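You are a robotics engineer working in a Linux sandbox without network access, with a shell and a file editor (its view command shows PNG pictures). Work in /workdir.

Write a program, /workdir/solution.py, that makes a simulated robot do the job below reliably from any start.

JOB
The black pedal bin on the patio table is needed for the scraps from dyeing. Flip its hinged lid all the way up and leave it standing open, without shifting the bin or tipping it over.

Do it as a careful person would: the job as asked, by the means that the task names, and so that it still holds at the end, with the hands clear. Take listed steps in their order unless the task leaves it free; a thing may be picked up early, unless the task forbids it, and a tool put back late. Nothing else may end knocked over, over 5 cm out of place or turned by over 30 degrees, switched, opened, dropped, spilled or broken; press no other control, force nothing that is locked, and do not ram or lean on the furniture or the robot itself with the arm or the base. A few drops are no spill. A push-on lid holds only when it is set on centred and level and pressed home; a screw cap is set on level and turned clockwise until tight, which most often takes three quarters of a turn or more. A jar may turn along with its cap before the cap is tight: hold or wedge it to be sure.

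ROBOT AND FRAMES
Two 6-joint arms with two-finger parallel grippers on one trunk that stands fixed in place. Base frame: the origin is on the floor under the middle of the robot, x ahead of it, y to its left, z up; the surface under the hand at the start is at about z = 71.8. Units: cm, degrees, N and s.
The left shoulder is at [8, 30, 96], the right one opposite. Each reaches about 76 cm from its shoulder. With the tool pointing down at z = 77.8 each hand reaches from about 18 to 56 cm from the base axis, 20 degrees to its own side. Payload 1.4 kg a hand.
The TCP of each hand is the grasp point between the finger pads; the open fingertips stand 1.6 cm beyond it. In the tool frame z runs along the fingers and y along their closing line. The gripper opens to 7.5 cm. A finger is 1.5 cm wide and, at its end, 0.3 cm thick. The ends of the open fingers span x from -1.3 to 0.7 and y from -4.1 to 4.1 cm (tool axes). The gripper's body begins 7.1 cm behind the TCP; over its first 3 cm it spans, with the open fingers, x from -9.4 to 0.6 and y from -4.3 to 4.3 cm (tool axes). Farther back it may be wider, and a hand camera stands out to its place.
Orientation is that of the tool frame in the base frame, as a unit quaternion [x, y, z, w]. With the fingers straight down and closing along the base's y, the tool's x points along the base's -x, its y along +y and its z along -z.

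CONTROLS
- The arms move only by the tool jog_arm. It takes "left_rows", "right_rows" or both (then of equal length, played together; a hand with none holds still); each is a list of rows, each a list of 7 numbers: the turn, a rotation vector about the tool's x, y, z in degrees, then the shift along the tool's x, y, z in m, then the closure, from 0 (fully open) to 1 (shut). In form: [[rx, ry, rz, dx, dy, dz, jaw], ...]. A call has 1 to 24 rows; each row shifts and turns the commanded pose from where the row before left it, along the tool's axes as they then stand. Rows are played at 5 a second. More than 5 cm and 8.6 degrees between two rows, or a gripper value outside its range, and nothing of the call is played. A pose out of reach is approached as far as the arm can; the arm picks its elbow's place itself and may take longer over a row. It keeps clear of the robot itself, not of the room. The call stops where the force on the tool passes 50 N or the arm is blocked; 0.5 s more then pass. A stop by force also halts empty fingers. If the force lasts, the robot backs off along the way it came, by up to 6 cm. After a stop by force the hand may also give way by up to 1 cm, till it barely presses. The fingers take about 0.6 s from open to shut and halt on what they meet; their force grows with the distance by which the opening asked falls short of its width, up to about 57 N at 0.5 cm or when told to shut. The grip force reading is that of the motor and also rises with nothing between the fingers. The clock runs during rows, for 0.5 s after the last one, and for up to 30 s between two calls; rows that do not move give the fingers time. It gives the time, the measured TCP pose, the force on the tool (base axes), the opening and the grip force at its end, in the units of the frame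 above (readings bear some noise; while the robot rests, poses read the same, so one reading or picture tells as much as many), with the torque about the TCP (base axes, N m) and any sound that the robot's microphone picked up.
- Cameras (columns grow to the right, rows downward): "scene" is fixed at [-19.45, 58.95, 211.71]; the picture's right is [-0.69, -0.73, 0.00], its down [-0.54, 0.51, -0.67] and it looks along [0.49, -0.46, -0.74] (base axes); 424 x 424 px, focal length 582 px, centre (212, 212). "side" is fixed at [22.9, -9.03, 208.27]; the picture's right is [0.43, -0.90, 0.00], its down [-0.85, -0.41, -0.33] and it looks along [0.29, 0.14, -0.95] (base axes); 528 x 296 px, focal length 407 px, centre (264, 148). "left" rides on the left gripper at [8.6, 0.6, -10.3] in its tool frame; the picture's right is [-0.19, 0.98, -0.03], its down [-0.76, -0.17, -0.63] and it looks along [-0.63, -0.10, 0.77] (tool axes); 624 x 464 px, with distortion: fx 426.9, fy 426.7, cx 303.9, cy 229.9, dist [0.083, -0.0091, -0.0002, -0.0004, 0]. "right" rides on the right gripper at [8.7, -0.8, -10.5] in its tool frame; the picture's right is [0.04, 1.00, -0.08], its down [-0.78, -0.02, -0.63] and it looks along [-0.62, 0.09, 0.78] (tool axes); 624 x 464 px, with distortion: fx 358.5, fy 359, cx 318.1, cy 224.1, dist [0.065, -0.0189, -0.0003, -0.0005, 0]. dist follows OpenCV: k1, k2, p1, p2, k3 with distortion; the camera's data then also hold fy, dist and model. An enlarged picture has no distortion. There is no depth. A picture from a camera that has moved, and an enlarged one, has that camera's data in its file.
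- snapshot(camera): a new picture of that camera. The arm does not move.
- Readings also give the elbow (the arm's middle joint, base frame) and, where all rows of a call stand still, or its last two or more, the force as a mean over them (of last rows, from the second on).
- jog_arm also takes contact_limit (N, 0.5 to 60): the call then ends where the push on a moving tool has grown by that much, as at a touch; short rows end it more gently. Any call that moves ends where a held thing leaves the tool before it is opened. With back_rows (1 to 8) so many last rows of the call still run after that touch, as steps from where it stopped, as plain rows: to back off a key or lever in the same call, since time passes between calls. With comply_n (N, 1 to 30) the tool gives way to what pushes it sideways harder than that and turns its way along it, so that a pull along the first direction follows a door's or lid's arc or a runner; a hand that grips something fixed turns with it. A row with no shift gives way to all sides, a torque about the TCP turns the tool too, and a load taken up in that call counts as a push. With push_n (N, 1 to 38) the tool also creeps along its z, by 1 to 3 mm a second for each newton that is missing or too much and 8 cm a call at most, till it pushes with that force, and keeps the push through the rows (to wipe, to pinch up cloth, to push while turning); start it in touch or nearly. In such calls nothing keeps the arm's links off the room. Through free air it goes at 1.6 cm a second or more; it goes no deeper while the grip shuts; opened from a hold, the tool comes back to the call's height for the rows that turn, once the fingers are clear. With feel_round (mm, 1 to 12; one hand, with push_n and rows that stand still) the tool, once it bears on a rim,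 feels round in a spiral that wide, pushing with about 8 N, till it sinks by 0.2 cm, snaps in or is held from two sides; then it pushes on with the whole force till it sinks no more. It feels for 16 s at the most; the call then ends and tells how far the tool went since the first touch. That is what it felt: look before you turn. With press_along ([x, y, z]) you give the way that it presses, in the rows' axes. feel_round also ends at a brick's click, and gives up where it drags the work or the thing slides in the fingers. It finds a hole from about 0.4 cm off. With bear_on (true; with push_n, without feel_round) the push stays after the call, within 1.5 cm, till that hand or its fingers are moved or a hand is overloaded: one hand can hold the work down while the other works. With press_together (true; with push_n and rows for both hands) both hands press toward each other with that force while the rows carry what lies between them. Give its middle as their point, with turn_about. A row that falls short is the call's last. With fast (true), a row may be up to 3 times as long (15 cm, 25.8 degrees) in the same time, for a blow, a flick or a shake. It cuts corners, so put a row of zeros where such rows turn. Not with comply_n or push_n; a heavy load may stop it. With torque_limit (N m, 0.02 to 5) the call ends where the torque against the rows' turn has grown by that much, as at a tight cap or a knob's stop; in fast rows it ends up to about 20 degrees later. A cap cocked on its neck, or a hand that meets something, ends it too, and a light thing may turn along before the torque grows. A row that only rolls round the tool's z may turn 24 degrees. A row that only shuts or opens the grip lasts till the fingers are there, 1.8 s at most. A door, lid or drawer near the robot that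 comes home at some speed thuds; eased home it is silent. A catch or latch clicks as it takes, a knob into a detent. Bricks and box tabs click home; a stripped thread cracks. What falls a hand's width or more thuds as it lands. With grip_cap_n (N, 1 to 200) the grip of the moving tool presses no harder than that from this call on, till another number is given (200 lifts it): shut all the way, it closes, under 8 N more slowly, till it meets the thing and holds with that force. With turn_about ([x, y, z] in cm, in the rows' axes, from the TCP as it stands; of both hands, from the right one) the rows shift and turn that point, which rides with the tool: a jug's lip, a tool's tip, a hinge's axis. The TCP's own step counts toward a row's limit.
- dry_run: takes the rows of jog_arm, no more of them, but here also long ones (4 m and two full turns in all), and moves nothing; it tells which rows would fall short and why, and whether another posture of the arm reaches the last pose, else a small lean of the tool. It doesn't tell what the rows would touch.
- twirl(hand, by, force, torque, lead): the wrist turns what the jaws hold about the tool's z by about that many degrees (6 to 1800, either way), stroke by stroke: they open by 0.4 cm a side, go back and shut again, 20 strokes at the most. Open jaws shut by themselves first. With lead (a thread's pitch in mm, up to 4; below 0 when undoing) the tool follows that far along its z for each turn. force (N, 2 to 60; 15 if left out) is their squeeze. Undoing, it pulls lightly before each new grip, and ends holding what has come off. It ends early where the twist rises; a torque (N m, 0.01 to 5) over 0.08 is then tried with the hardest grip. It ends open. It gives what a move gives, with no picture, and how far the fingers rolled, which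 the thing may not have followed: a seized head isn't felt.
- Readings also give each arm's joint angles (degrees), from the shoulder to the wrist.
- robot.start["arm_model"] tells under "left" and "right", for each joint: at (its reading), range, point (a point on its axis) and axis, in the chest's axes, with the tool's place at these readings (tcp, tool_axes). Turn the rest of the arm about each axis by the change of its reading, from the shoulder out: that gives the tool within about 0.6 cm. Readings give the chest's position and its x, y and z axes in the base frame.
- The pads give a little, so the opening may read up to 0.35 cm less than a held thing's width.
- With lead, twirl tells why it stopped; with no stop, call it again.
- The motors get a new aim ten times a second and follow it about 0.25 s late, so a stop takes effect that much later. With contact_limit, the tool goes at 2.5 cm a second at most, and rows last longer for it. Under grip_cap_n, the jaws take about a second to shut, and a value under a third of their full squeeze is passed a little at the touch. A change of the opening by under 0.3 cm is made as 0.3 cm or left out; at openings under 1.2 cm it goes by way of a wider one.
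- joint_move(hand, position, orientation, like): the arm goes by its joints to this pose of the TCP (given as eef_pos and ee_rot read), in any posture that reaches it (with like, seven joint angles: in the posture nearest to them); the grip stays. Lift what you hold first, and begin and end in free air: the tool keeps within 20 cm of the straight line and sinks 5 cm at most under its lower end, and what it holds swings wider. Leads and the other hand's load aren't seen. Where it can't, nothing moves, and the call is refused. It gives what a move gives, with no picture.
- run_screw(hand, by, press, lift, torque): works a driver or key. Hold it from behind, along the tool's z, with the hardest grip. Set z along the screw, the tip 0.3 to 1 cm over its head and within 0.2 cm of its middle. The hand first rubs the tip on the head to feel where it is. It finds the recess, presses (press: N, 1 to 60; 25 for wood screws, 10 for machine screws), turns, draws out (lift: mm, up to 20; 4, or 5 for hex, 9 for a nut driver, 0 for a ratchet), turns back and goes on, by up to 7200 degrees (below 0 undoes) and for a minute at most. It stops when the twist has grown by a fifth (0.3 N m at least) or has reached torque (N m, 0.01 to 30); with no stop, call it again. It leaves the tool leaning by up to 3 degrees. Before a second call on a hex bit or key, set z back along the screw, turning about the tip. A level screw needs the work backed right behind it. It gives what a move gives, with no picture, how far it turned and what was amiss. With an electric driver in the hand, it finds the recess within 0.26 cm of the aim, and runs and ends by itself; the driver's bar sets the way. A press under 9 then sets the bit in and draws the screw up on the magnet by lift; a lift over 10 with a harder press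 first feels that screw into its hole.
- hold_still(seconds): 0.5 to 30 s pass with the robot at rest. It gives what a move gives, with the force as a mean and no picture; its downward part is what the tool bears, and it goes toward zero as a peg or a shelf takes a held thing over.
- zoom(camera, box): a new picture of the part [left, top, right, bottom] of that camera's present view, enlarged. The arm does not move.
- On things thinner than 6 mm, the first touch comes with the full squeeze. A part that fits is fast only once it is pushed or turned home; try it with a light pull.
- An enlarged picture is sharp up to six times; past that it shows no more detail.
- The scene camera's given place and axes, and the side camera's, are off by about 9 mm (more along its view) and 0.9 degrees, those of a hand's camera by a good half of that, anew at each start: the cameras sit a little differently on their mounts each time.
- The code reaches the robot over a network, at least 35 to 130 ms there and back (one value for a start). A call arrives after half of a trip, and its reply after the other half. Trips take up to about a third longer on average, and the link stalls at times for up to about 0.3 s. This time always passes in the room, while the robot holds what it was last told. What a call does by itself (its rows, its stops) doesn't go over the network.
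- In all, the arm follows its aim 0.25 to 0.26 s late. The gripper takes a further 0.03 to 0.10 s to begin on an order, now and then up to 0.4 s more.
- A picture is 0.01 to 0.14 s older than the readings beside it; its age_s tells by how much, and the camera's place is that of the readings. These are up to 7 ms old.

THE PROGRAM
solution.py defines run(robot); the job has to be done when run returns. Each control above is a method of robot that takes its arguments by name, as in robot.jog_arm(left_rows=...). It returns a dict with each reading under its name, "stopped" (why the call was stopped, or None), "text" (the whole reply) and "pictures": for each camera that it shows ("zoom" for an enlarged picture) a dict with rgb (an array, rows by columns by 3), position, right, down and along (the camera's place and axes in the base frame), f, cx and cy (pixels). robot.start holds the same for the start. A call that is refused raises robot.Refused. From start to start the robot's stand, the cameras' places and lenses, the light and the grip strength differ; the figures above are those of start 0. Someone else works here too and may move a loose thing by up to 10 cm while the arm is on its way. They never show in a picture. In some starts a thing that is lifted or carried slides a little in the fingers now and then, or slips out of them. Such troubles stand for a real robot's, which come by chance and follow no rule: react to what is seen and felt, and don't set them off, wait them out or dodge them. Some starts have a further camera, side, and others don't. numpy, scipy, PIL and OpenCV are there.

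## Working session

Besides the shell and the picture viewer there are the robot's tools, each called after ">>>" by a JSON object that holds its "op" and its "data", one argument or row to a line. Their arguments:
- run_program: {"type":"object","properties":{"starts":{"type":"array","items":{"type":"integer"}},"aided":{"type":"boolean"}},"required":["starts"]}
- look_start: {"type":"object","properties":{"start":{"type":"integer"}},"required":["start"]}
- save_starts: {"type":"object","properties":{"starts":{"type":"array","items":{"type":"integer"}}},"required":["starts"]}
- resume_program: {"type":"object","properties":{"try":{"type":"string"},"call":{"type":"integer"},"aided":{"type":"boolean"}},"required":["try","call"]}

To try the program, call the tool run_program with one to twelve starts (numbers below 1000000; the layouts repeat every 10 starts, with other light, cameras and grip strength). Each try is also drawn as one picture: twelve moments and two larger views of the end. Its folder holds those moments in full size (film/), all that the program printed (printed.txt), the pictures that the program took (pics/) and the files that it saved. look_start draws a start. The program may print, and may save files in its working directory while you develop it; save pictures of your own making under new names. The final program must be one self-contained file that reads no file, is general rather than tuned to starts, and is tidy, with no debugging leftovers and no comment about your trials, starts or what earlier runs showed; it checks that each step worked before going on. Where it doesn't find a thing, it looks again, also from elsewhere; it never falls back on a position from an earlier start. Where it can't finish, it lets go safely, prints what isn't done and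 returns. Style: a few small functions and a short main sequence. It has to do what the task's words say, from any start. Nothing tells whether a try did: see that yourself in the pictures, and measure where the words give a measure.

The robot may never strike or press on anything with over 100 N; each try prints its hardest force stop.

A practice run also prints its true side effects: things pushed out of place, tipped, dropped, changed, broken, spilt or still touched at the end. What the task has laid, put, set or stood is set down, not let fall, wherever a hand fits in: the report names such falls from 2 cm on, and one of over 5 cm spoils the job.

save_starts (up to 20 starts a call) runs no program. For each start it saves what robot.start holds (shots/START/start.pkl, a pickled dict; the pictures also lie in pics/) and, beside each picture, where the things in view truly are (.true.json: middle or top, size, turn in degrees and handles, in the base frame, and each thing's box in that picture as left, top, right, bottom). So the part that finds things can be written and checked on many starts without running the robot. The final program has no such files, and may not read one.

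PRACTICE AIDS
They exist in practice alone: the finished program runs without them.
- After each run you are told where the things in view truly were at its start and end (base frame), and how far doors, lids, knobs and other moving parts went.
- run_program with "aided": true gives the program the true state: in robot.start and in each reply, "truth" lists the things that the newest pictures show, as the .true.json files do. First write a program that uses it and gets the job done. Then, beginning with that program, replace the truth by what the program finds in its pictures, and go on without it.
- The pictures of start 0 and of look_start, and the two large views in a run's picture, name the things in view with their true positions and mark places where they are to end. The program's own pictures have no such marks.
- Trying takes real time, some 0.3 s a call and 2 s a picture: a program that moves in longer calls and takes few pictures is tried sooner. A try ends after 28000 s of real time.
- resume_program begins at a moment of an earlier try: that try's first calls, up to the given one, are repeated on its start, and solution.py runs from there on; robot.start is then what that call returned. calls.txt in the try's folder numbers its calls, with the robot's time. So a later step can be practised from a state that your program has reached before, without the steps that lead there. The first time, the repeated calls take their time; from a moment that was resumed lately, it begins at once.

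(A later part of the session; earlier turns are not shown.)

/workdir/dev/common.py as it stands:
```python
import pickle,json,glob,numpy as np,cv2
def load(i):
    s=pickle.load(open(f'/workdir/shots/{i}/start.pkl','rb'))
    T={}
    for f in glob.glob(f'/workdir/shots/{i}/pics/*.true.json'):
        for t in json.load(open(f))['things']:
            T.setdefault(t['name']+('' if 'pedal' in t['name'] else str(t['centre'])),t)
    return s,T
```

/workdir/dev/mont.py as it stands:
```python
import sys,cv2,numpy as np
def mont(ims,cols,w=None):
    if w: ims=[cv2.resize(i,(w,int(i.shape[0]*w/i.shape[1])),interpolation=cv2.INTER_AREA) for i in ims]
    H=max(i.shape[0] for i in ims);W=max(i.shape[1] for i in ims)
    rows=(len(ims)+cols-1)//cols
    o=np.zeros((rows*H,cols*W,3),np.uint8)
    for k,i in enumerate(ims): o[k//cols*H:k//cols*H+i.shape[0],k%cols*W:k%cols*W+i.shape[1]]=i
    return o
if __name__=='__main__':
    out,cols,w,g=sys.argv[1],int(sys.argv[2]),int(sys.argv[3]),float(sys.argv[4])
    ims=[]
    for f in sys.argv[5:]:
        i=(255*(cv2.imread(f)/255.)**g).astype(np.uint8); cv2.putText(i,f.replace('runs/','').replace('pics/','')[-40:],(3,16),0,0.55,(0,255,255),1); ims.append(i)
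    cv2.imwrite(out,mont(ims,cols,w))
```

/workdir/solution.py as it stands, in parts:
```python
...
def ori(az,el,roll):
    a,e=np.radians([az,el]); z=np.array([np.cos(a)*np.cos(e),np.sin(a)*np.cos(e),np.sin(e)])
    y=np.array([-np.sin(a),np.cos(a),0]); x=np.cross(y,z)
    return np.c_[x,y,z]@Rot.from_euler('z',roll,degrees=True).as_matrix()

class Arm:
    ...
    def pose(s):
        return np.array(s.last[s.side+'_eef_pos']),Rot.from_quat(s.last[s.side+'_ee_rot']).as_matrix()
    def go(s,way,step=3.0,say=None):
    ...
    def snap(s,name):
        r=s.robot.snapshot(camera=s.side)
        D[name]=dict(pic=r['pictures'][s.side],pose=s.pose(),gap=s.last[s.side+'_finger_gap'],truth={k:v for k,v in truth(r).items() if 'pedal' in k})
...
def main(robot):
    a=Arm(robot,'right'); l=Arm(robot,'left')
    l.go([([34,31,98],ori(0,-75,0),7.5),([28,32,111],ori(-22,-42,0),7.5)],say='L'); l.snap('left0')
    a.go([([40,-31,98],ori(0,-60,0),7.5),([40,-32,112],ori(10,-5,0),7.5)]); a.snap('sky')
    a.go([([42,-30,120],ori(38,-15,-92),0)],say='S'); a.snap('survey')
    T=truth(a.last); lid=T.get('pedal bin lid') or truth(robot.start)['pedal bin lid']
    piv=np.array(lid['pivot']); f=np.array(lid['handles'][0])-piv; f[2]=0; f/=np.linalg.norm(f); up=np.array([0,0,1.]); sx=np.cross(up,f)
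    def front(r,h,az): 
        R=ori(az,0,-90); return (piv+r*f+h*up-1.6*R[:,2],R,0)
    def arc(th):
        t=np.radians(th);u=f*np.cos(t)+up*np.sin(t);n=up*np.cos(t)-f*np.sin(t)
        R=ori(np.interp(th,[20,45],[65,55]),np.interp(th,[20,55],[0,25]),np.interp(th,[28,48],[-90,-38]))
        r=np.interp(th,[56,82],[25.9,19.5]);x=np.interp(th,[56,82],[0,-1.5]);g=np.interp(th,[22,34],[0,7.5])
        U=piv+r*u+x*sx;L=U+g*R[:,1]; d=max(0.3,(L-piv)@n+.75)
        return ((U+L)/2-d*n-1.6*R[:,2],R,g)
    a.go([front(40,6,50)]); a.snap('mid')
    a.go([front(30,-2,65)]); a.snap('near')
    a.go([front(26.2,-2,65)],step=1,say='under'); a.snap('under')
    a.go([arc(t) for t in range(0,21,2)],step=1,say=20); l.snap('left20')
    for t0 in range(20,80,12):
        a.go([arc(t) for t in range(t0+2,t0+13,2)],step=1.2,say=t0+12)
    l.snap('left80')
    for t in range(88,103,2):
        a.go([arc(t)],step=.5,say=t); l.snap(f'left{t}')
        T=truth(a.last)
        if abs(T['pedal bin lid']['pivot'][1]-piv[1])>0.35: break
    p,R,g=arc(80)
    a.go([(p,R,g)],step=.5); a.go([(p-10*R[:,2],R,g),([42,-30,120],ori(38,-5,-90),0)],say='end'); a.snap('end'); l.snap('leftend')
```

```bash
cd /workdir; tail -n 30 runs/005_*/log.txt; cat >> dev/common.py <<'E'
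from mont import mont
def rd(d): return pickle.load(open(f'/workdir/runs/{d}/data.pkl','rb'))
def bgr(p,g=0.7): return np.ascontiguousarray((255*(p['rgb'][...,::-1]/255.)**g).astype(np.uint8))
E
cd dev; python3 -c "
from common import *
ims=[]
for d in ('005_start5','005_start7'):
    D=rd(d)
    ims+=[bgr(D[k]['pic']) for k in ('sky','survey','mid','near','under','left0','left88','end')]
cv2.imwrite('m.png',mont(ims,4,420))"
```

```text
==> runs/005_start5/log.txt <==
L e [ 0.1 -0.  -0.3] lid -0.0 [59.4, 9.1, 89.9]
S e [-0.   0.1 -0.2] lid -0.0 None
under e [-0.3 -0.1  0.3] lid -0.0 [59.4, 9.1, 89.9]
20 e [ 0.4 -0.3 -2.2] lid 13.7 [59.4, 9.1, 89.9]
32 e [ 0.3 -0.4 -0.8] lid 30.1 [59.4, 9.1, 89.9]
44 e [ 0.1 -0.5 -0.6] lid 42.6 [59.4, 9.1, 89.9]
56 e [ 0.  -0.3 -0.7] lid 53.4 [59.4, 9.1, 89.9]
68 e [ 0.  -1.   0.9] lid 65.9 [59.4, 9.1, 89.9]
80 e [-0.2 -0.8  1.2] lid 77.8 [59.4, 9.1, 89.9]
88 e [-0.1 -0.6  0.8] lid 85.9 [59.4, 9.1, 89.9]
90 e [-0.2 -0.4  0.5] lid 88.5 [59.4, 9.1, 89.9]
92 e [-0.2 -0.3  0.4] lid 90.7 [59.4, 9.1, 89.9]
94 e [-0.3 -0.3  0.4] lid 93.7 None
96 e [-0.1 -0.5  0.5] lid 94.0 None
98 e [ 0.1 -0.7  0.4] lid 94.0 None
100 e [ 0.3 -0.8  0.4] lid 94.0 None
end e [ 0.4 -0.1 -0.6] lid 94.0 None

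==> runs/005_start7/log.txt <==
L e [ 0.1  0.1 -0.2] lid -0.0 [50.7, 11.0, 89.3]
S e [-0.   0.1 -0.2] lid -0.0 [50.7, 11.0, 89.3]
under e [-0.2 -0.1  0.1] lid -0.0 [50.7, 11.0, 89.3]
20 e [ 0.3 -0.3 -1.9] lid 13.7 [50.7, 11.0, 89.3]
32 e [ 0.2 -0.4 -1. ] lid 28.4 [50.7, 11.0, 89.3]
44 e [ 0.1 -0.4 -0.8] lid 41.2 [50.7, 11.0, 89.3]
56 e [ 0.2 -0.2 -1.1] lid 52.6 [50.7, 11.0, 89.3]
68 e [ 0.2 -0.7  0.4] lid 65.9 [50.7, 11.0, 89.3]
80 e [ 0.  -0.6  0.7] lid 78.1 [50.7, 11.0, 89.3]
88 e [-0.  -0.4  0.5] lid 86.4 [50.7, 11.0, 89.3]
90 e [-0.1 -0.4  0.4] lid 88.5 [50.7, 11.0, 89.3]
92 e [-0.1 -0.3  0.3] lid 90.8 [50.7, 11.0, 89.3]
94 e [-0.1 -0.3  0.4] lid 93.6 [50.7, 11.0, 89.3]
96 e [ 0.  -0.5  0.5] lid 94.0 [50.6, 11.1, 89.3]
98 e [ 0.4 -0.9  0.7] lid 94.0 [50.6, 11.1, 89.3]
100 e [ 0.7 -1.3  1. ] lid 94.0 [50.5, 11.2, 89.3]
102 e [ 0.8 -1.6  1.2] lid 94.0 [50.1, 11.4, 89.3]
end e [-0.   0.1 -0.2] lid 94.0 [50.1, 11.4, 89.3]

==> runs/005_start8/log.txt <==
L e [ 0.   0.1 -0.3] lid -0.0 [50.3, 1.0, 89.6]
S e [-0.   0.1 -0.2] lid -0.0 None
under e [-0.2 -0.  -0.1] lid -0.0 [50.3, 1.0, 89.6]
20 e [ 0.  -0.1 -1.8] lid 17.3 [50.3, 1.0, 89.6]
32 e [ 0.2 -0.3 -0.6] lid 33.1 [50.3, 1.0, 89.6]
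44 e [ 0.2 -0.2 -1.5] lid 43.5 [50.3, 1.0, 89.6]
56 e [ 0.1 -0.2 -1.3] lid 54.2 [50.3, 1.0, 89.6]
68 e [ 0.  -0.6  0. ] lid 66.5 None
80 e [-0.  -0.5  0.1] lid 77.5 [50.3, 1.0, 89.6]
88 e [-0.1 -0.5  0.1] lid 84.8 None
90 e [-0.1 -0.4  0. ] lid 86.8 None
92 e [-0.2 -0.4  0. ] lid 88.8 None
94 e [-0.3 -0.4  0.1] lid 90.6 None
96 e [-0.2 -0.3  0.1] lid 93.4 None
98 e [-0.2 -0.5  0.2] lid 94.0 None
100 e [ 0.  -0.9  0.4] lid 94.0 None
102 e [ 0.2 -1.2  0.6] lid 94.0 None
end e [ 0.1  0.1 -0.2] lid 94.0 None
```

View /workdir/dev/m.png

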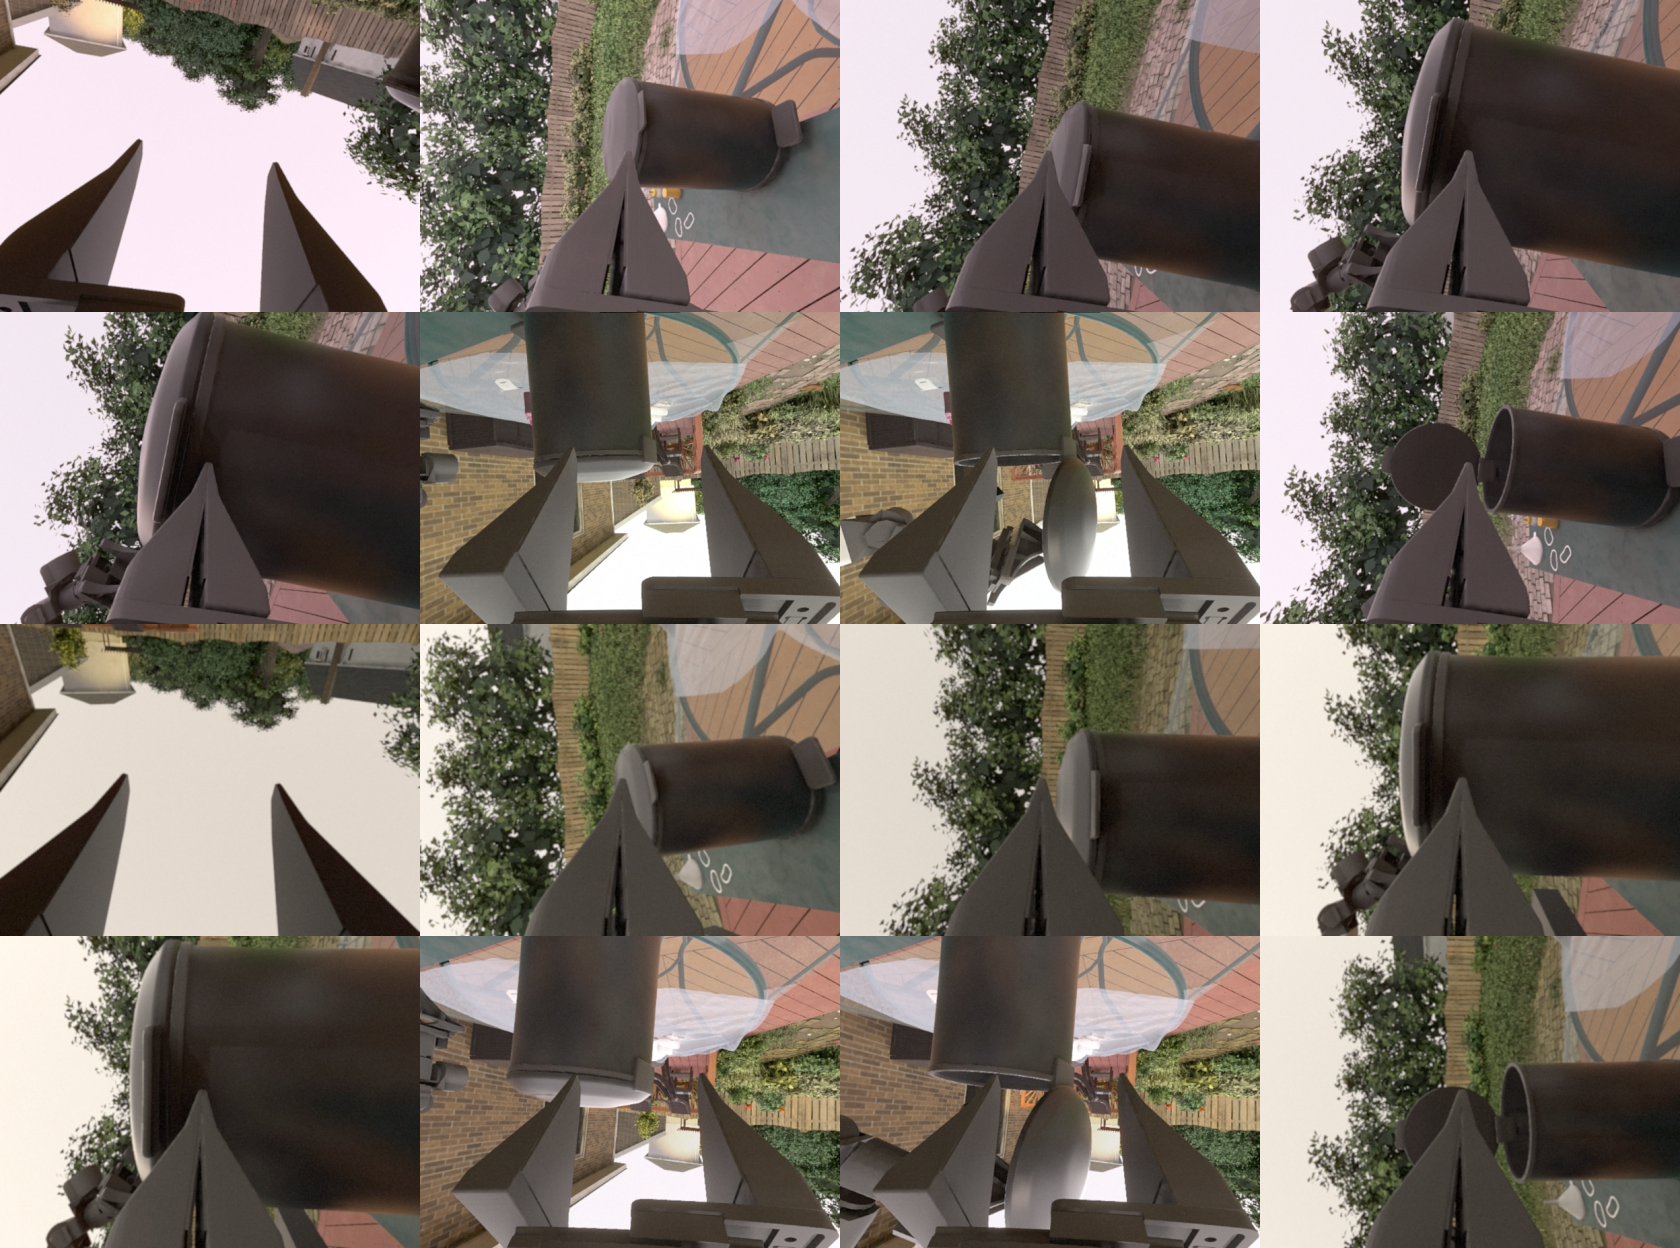

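```bash
cd /workdir/dev; cat > vis.py <<'E'
import numpy as np, cv2
from scipy.spatial.transform import Rotation as Rot
from scipy.optimize import least_squares
from scipy import ndimage
np.set_printoptions(precision=2,suppress=True,linewidth=170)
def turn(v): return Rot.from_rotvec(np.radians(v)).as_matrix()
def rings(*prof,n=72):
    a=np.linspace(0,2*np.pi,n,endpoint=False)
    return np.vstack([np.c_[r*np.cos(a),r*np.sin(a),np.full(n,z)] for r,z in prof])
def box(xs,ys,zs): return np.array([(x,y,z) for x in xs for y in ys for z in zs],float)
def plate(w,y0,y1,zs,c=0.5): return np.array([(s*x,y,z) for s in (-1,1) for x,y in ((w,y0),(w,y1+c),(w-c,y1)) for z in zs])
class View:
    def __init__(s,pic,tcp=None,R=None,gap=0,mount=np.zeros(3)):
        s.K=np.array([[pic['f'],0,pic['cx']-.5],[0,pic.get('fy',pic['f']),pic['cy']-.5],[0,0,1]])
        s.rgb=cv2.undistort(pic['rgb'],s.K,np.array(pic.get('dist',[0]*5),float))
        s.A=np.array([pic['right'],pic['down'],pic['along']]); s.C=np.array(pic['position'],float)
        s.tcp=s.C if tcp is None else tcp; s.R=R; s.gap=gap
        if R is not None: s.C=s.C+R@mount
    def project(s,P,w=np.zeros(3)):
        q=((P-s.tcp)@turn(w)+s.tcp-s.C)@s.A.T@s.K.T
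        return q[:,:2]/np.maximum(q[:,2:],1.0)
E
cat > t2.py <<'E'
from common import *
from vis import *
body=rings((12.2,-34.9),(12.2,-2));collar=rings((12.5,-2),(12.5,-.4));foot=rings((12.5,-34.9),(12.5,-32.5))
lid=rings((12.5,-.3),(12.5,.6),(11.8,1.7),(10,2.5),(6,3.05),(0,3.2))
tab=plate(4,-11.8,-14.8,(0.05,.35)); pedal=plate(4.5,-12.8,-17.2,(-31.5,-30.5),1)
ims=[]
def draw(v,T,w=np.zeros(3),k=2):
    L=T['pedal bin lid'];piv=np.array(L['pivot']);f=np.array(L['handles'][0])-piv;yaw=np.degrees(np.arctan2(f[0],-f[1]));R=turn([0,0,yaw]);c=piv-R@[0,12.5,0]
    im=cv2.resize(bgr({'rgb':v.rgb},.6),None,fx=k,fy=k,interpolation=cv2.INTER_CUBIC)
    for P in (body,collar,foot,lid,tab,pedal):
        h=cv2.convexHull(((v.project(P@R.T+c,w)+.5)*k-.5).astype(np.float32)); cv2.polylines(im,[h.round().astype(int)],True,(0,255,255),1)
    if v.R is not None:
        for s in (-1,1):
            g=v.gap/2;F=np.vstack([box((-.8,.7),(g,g+.3),(1.6,)),box((-7,.7),(g,g+2.5),(-5,-7))])*[1,s,1]
            h=cv2.convexHull(((v.project(F@v.R.T+v.tcp)+.5)*k-.5).astype(np.float32)); cv2.polylines(im,[h.round().astype(int)],True,(0,0,255),1)
    return im
if __name__=='__main__':
  for d,i in (('005_start5',5),('005_start8',8)):
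    D=rd(d);T=load(i)[1]
    for k in ('survey','near','left0'):
        ims.append(draw(View(D[k]['pic'],*D[k]['pose'],D[k]['gap']),T,k=1))
  cv2.imwrite('m.png',mont(ims,3))
E
python3 t2.py
```

```text
(no output)
```

View /workdir/dev/m.png

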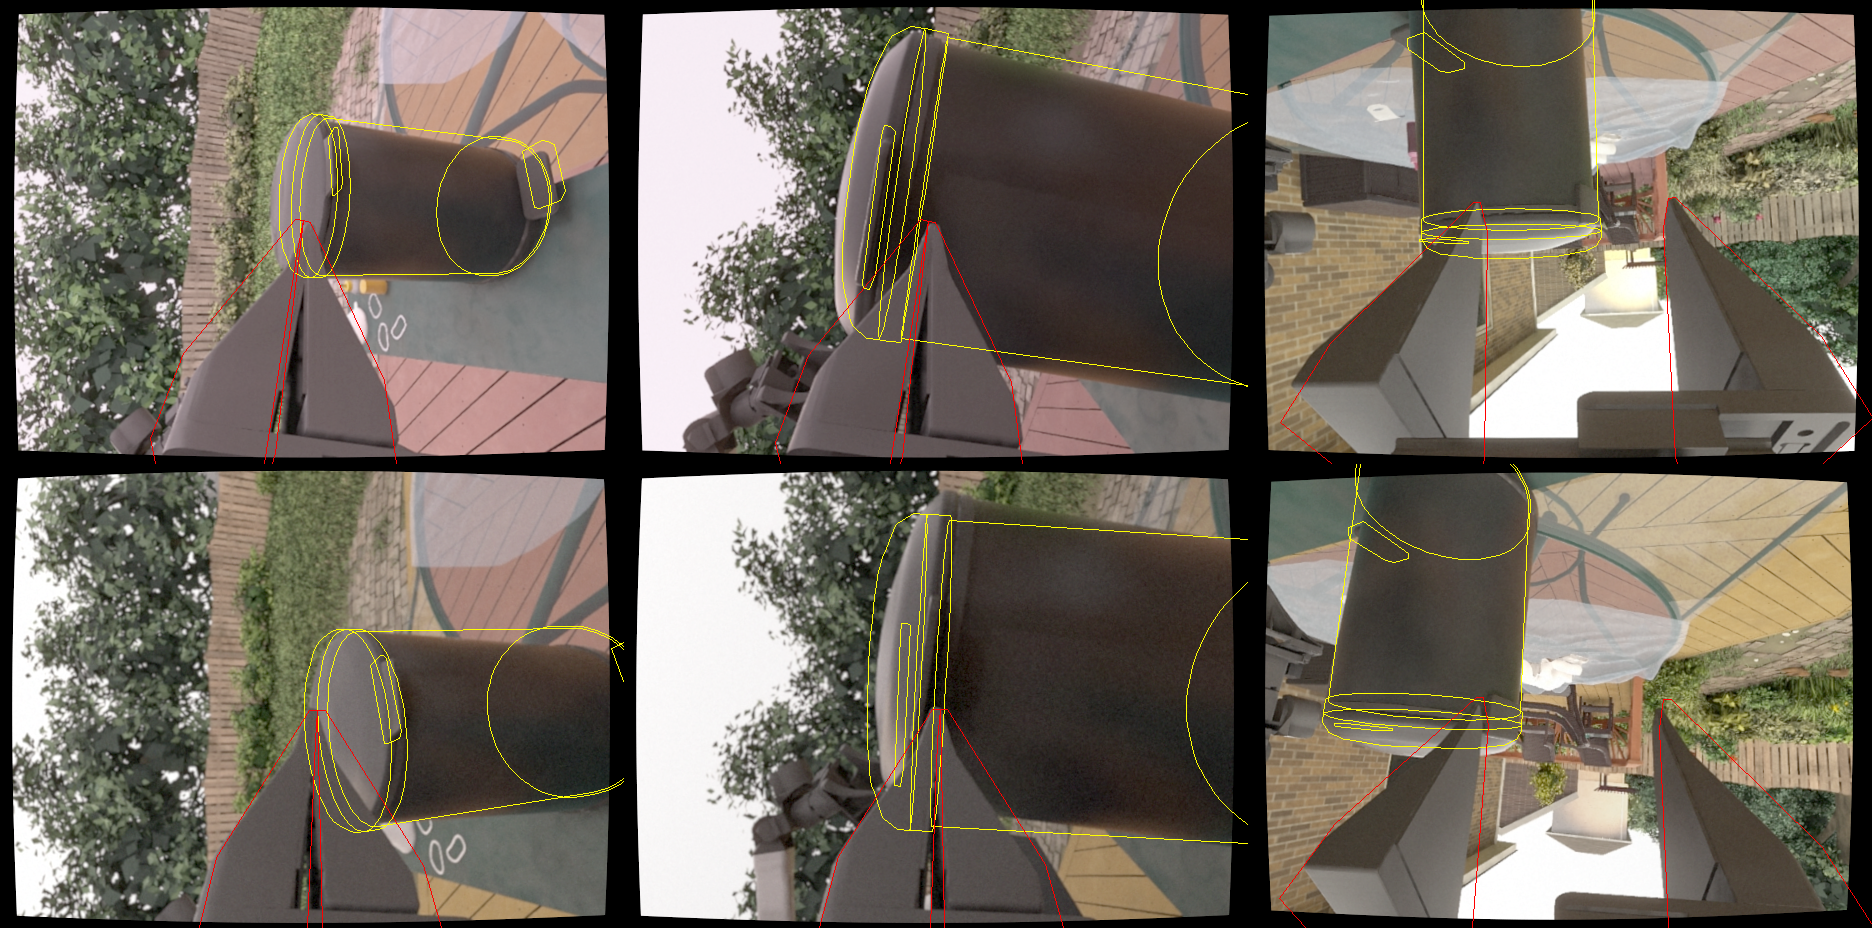

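```bash
cd /workdir; cp solution.py dev/aided1.py; python3 - <<'E'
s=open('solution.py').read()
s=s[:s.index("    a.go([front(40,6,50)])")].replace("ori(38,-15,-92),0)],say='S'","ori(38,-15,-92),7.5)],say='S'").replace("def front(r,h,az)","def front(r,h,az,g=7.5,el=0)").replace("R=ori(az,0,-90); return (piv+r*f+h*up-1.6*R[:,2],R,0)","R=ori(az,el,-90); return (piv+r*f+h*up-1.6*R[:,2],R,g)")
s+='''    a.go([front(38,7,50,el=-12)],say='mid'); a.snap('mid')
    a.go([front(31,0,60)]); a.snap('near')
    a.go([front(31,-3,60,0),front(27,-3,60,0)],step=1)
    tr=[]
    for r in np.arange(26.6,23.1,-.3):
        a.go([front(r,-3,60,0)]); p,R=a.pose(); tr.append([r,(p+1.6*R[:,2]-piv)@f,np.array(a.last['right_force'])@f])
    D['touch']=np.array(tr)
    a.go([front(31,-3,60,0)],step=1)
'''
open('solution.py','w').write(s)
E
```

```text
(no output)
```

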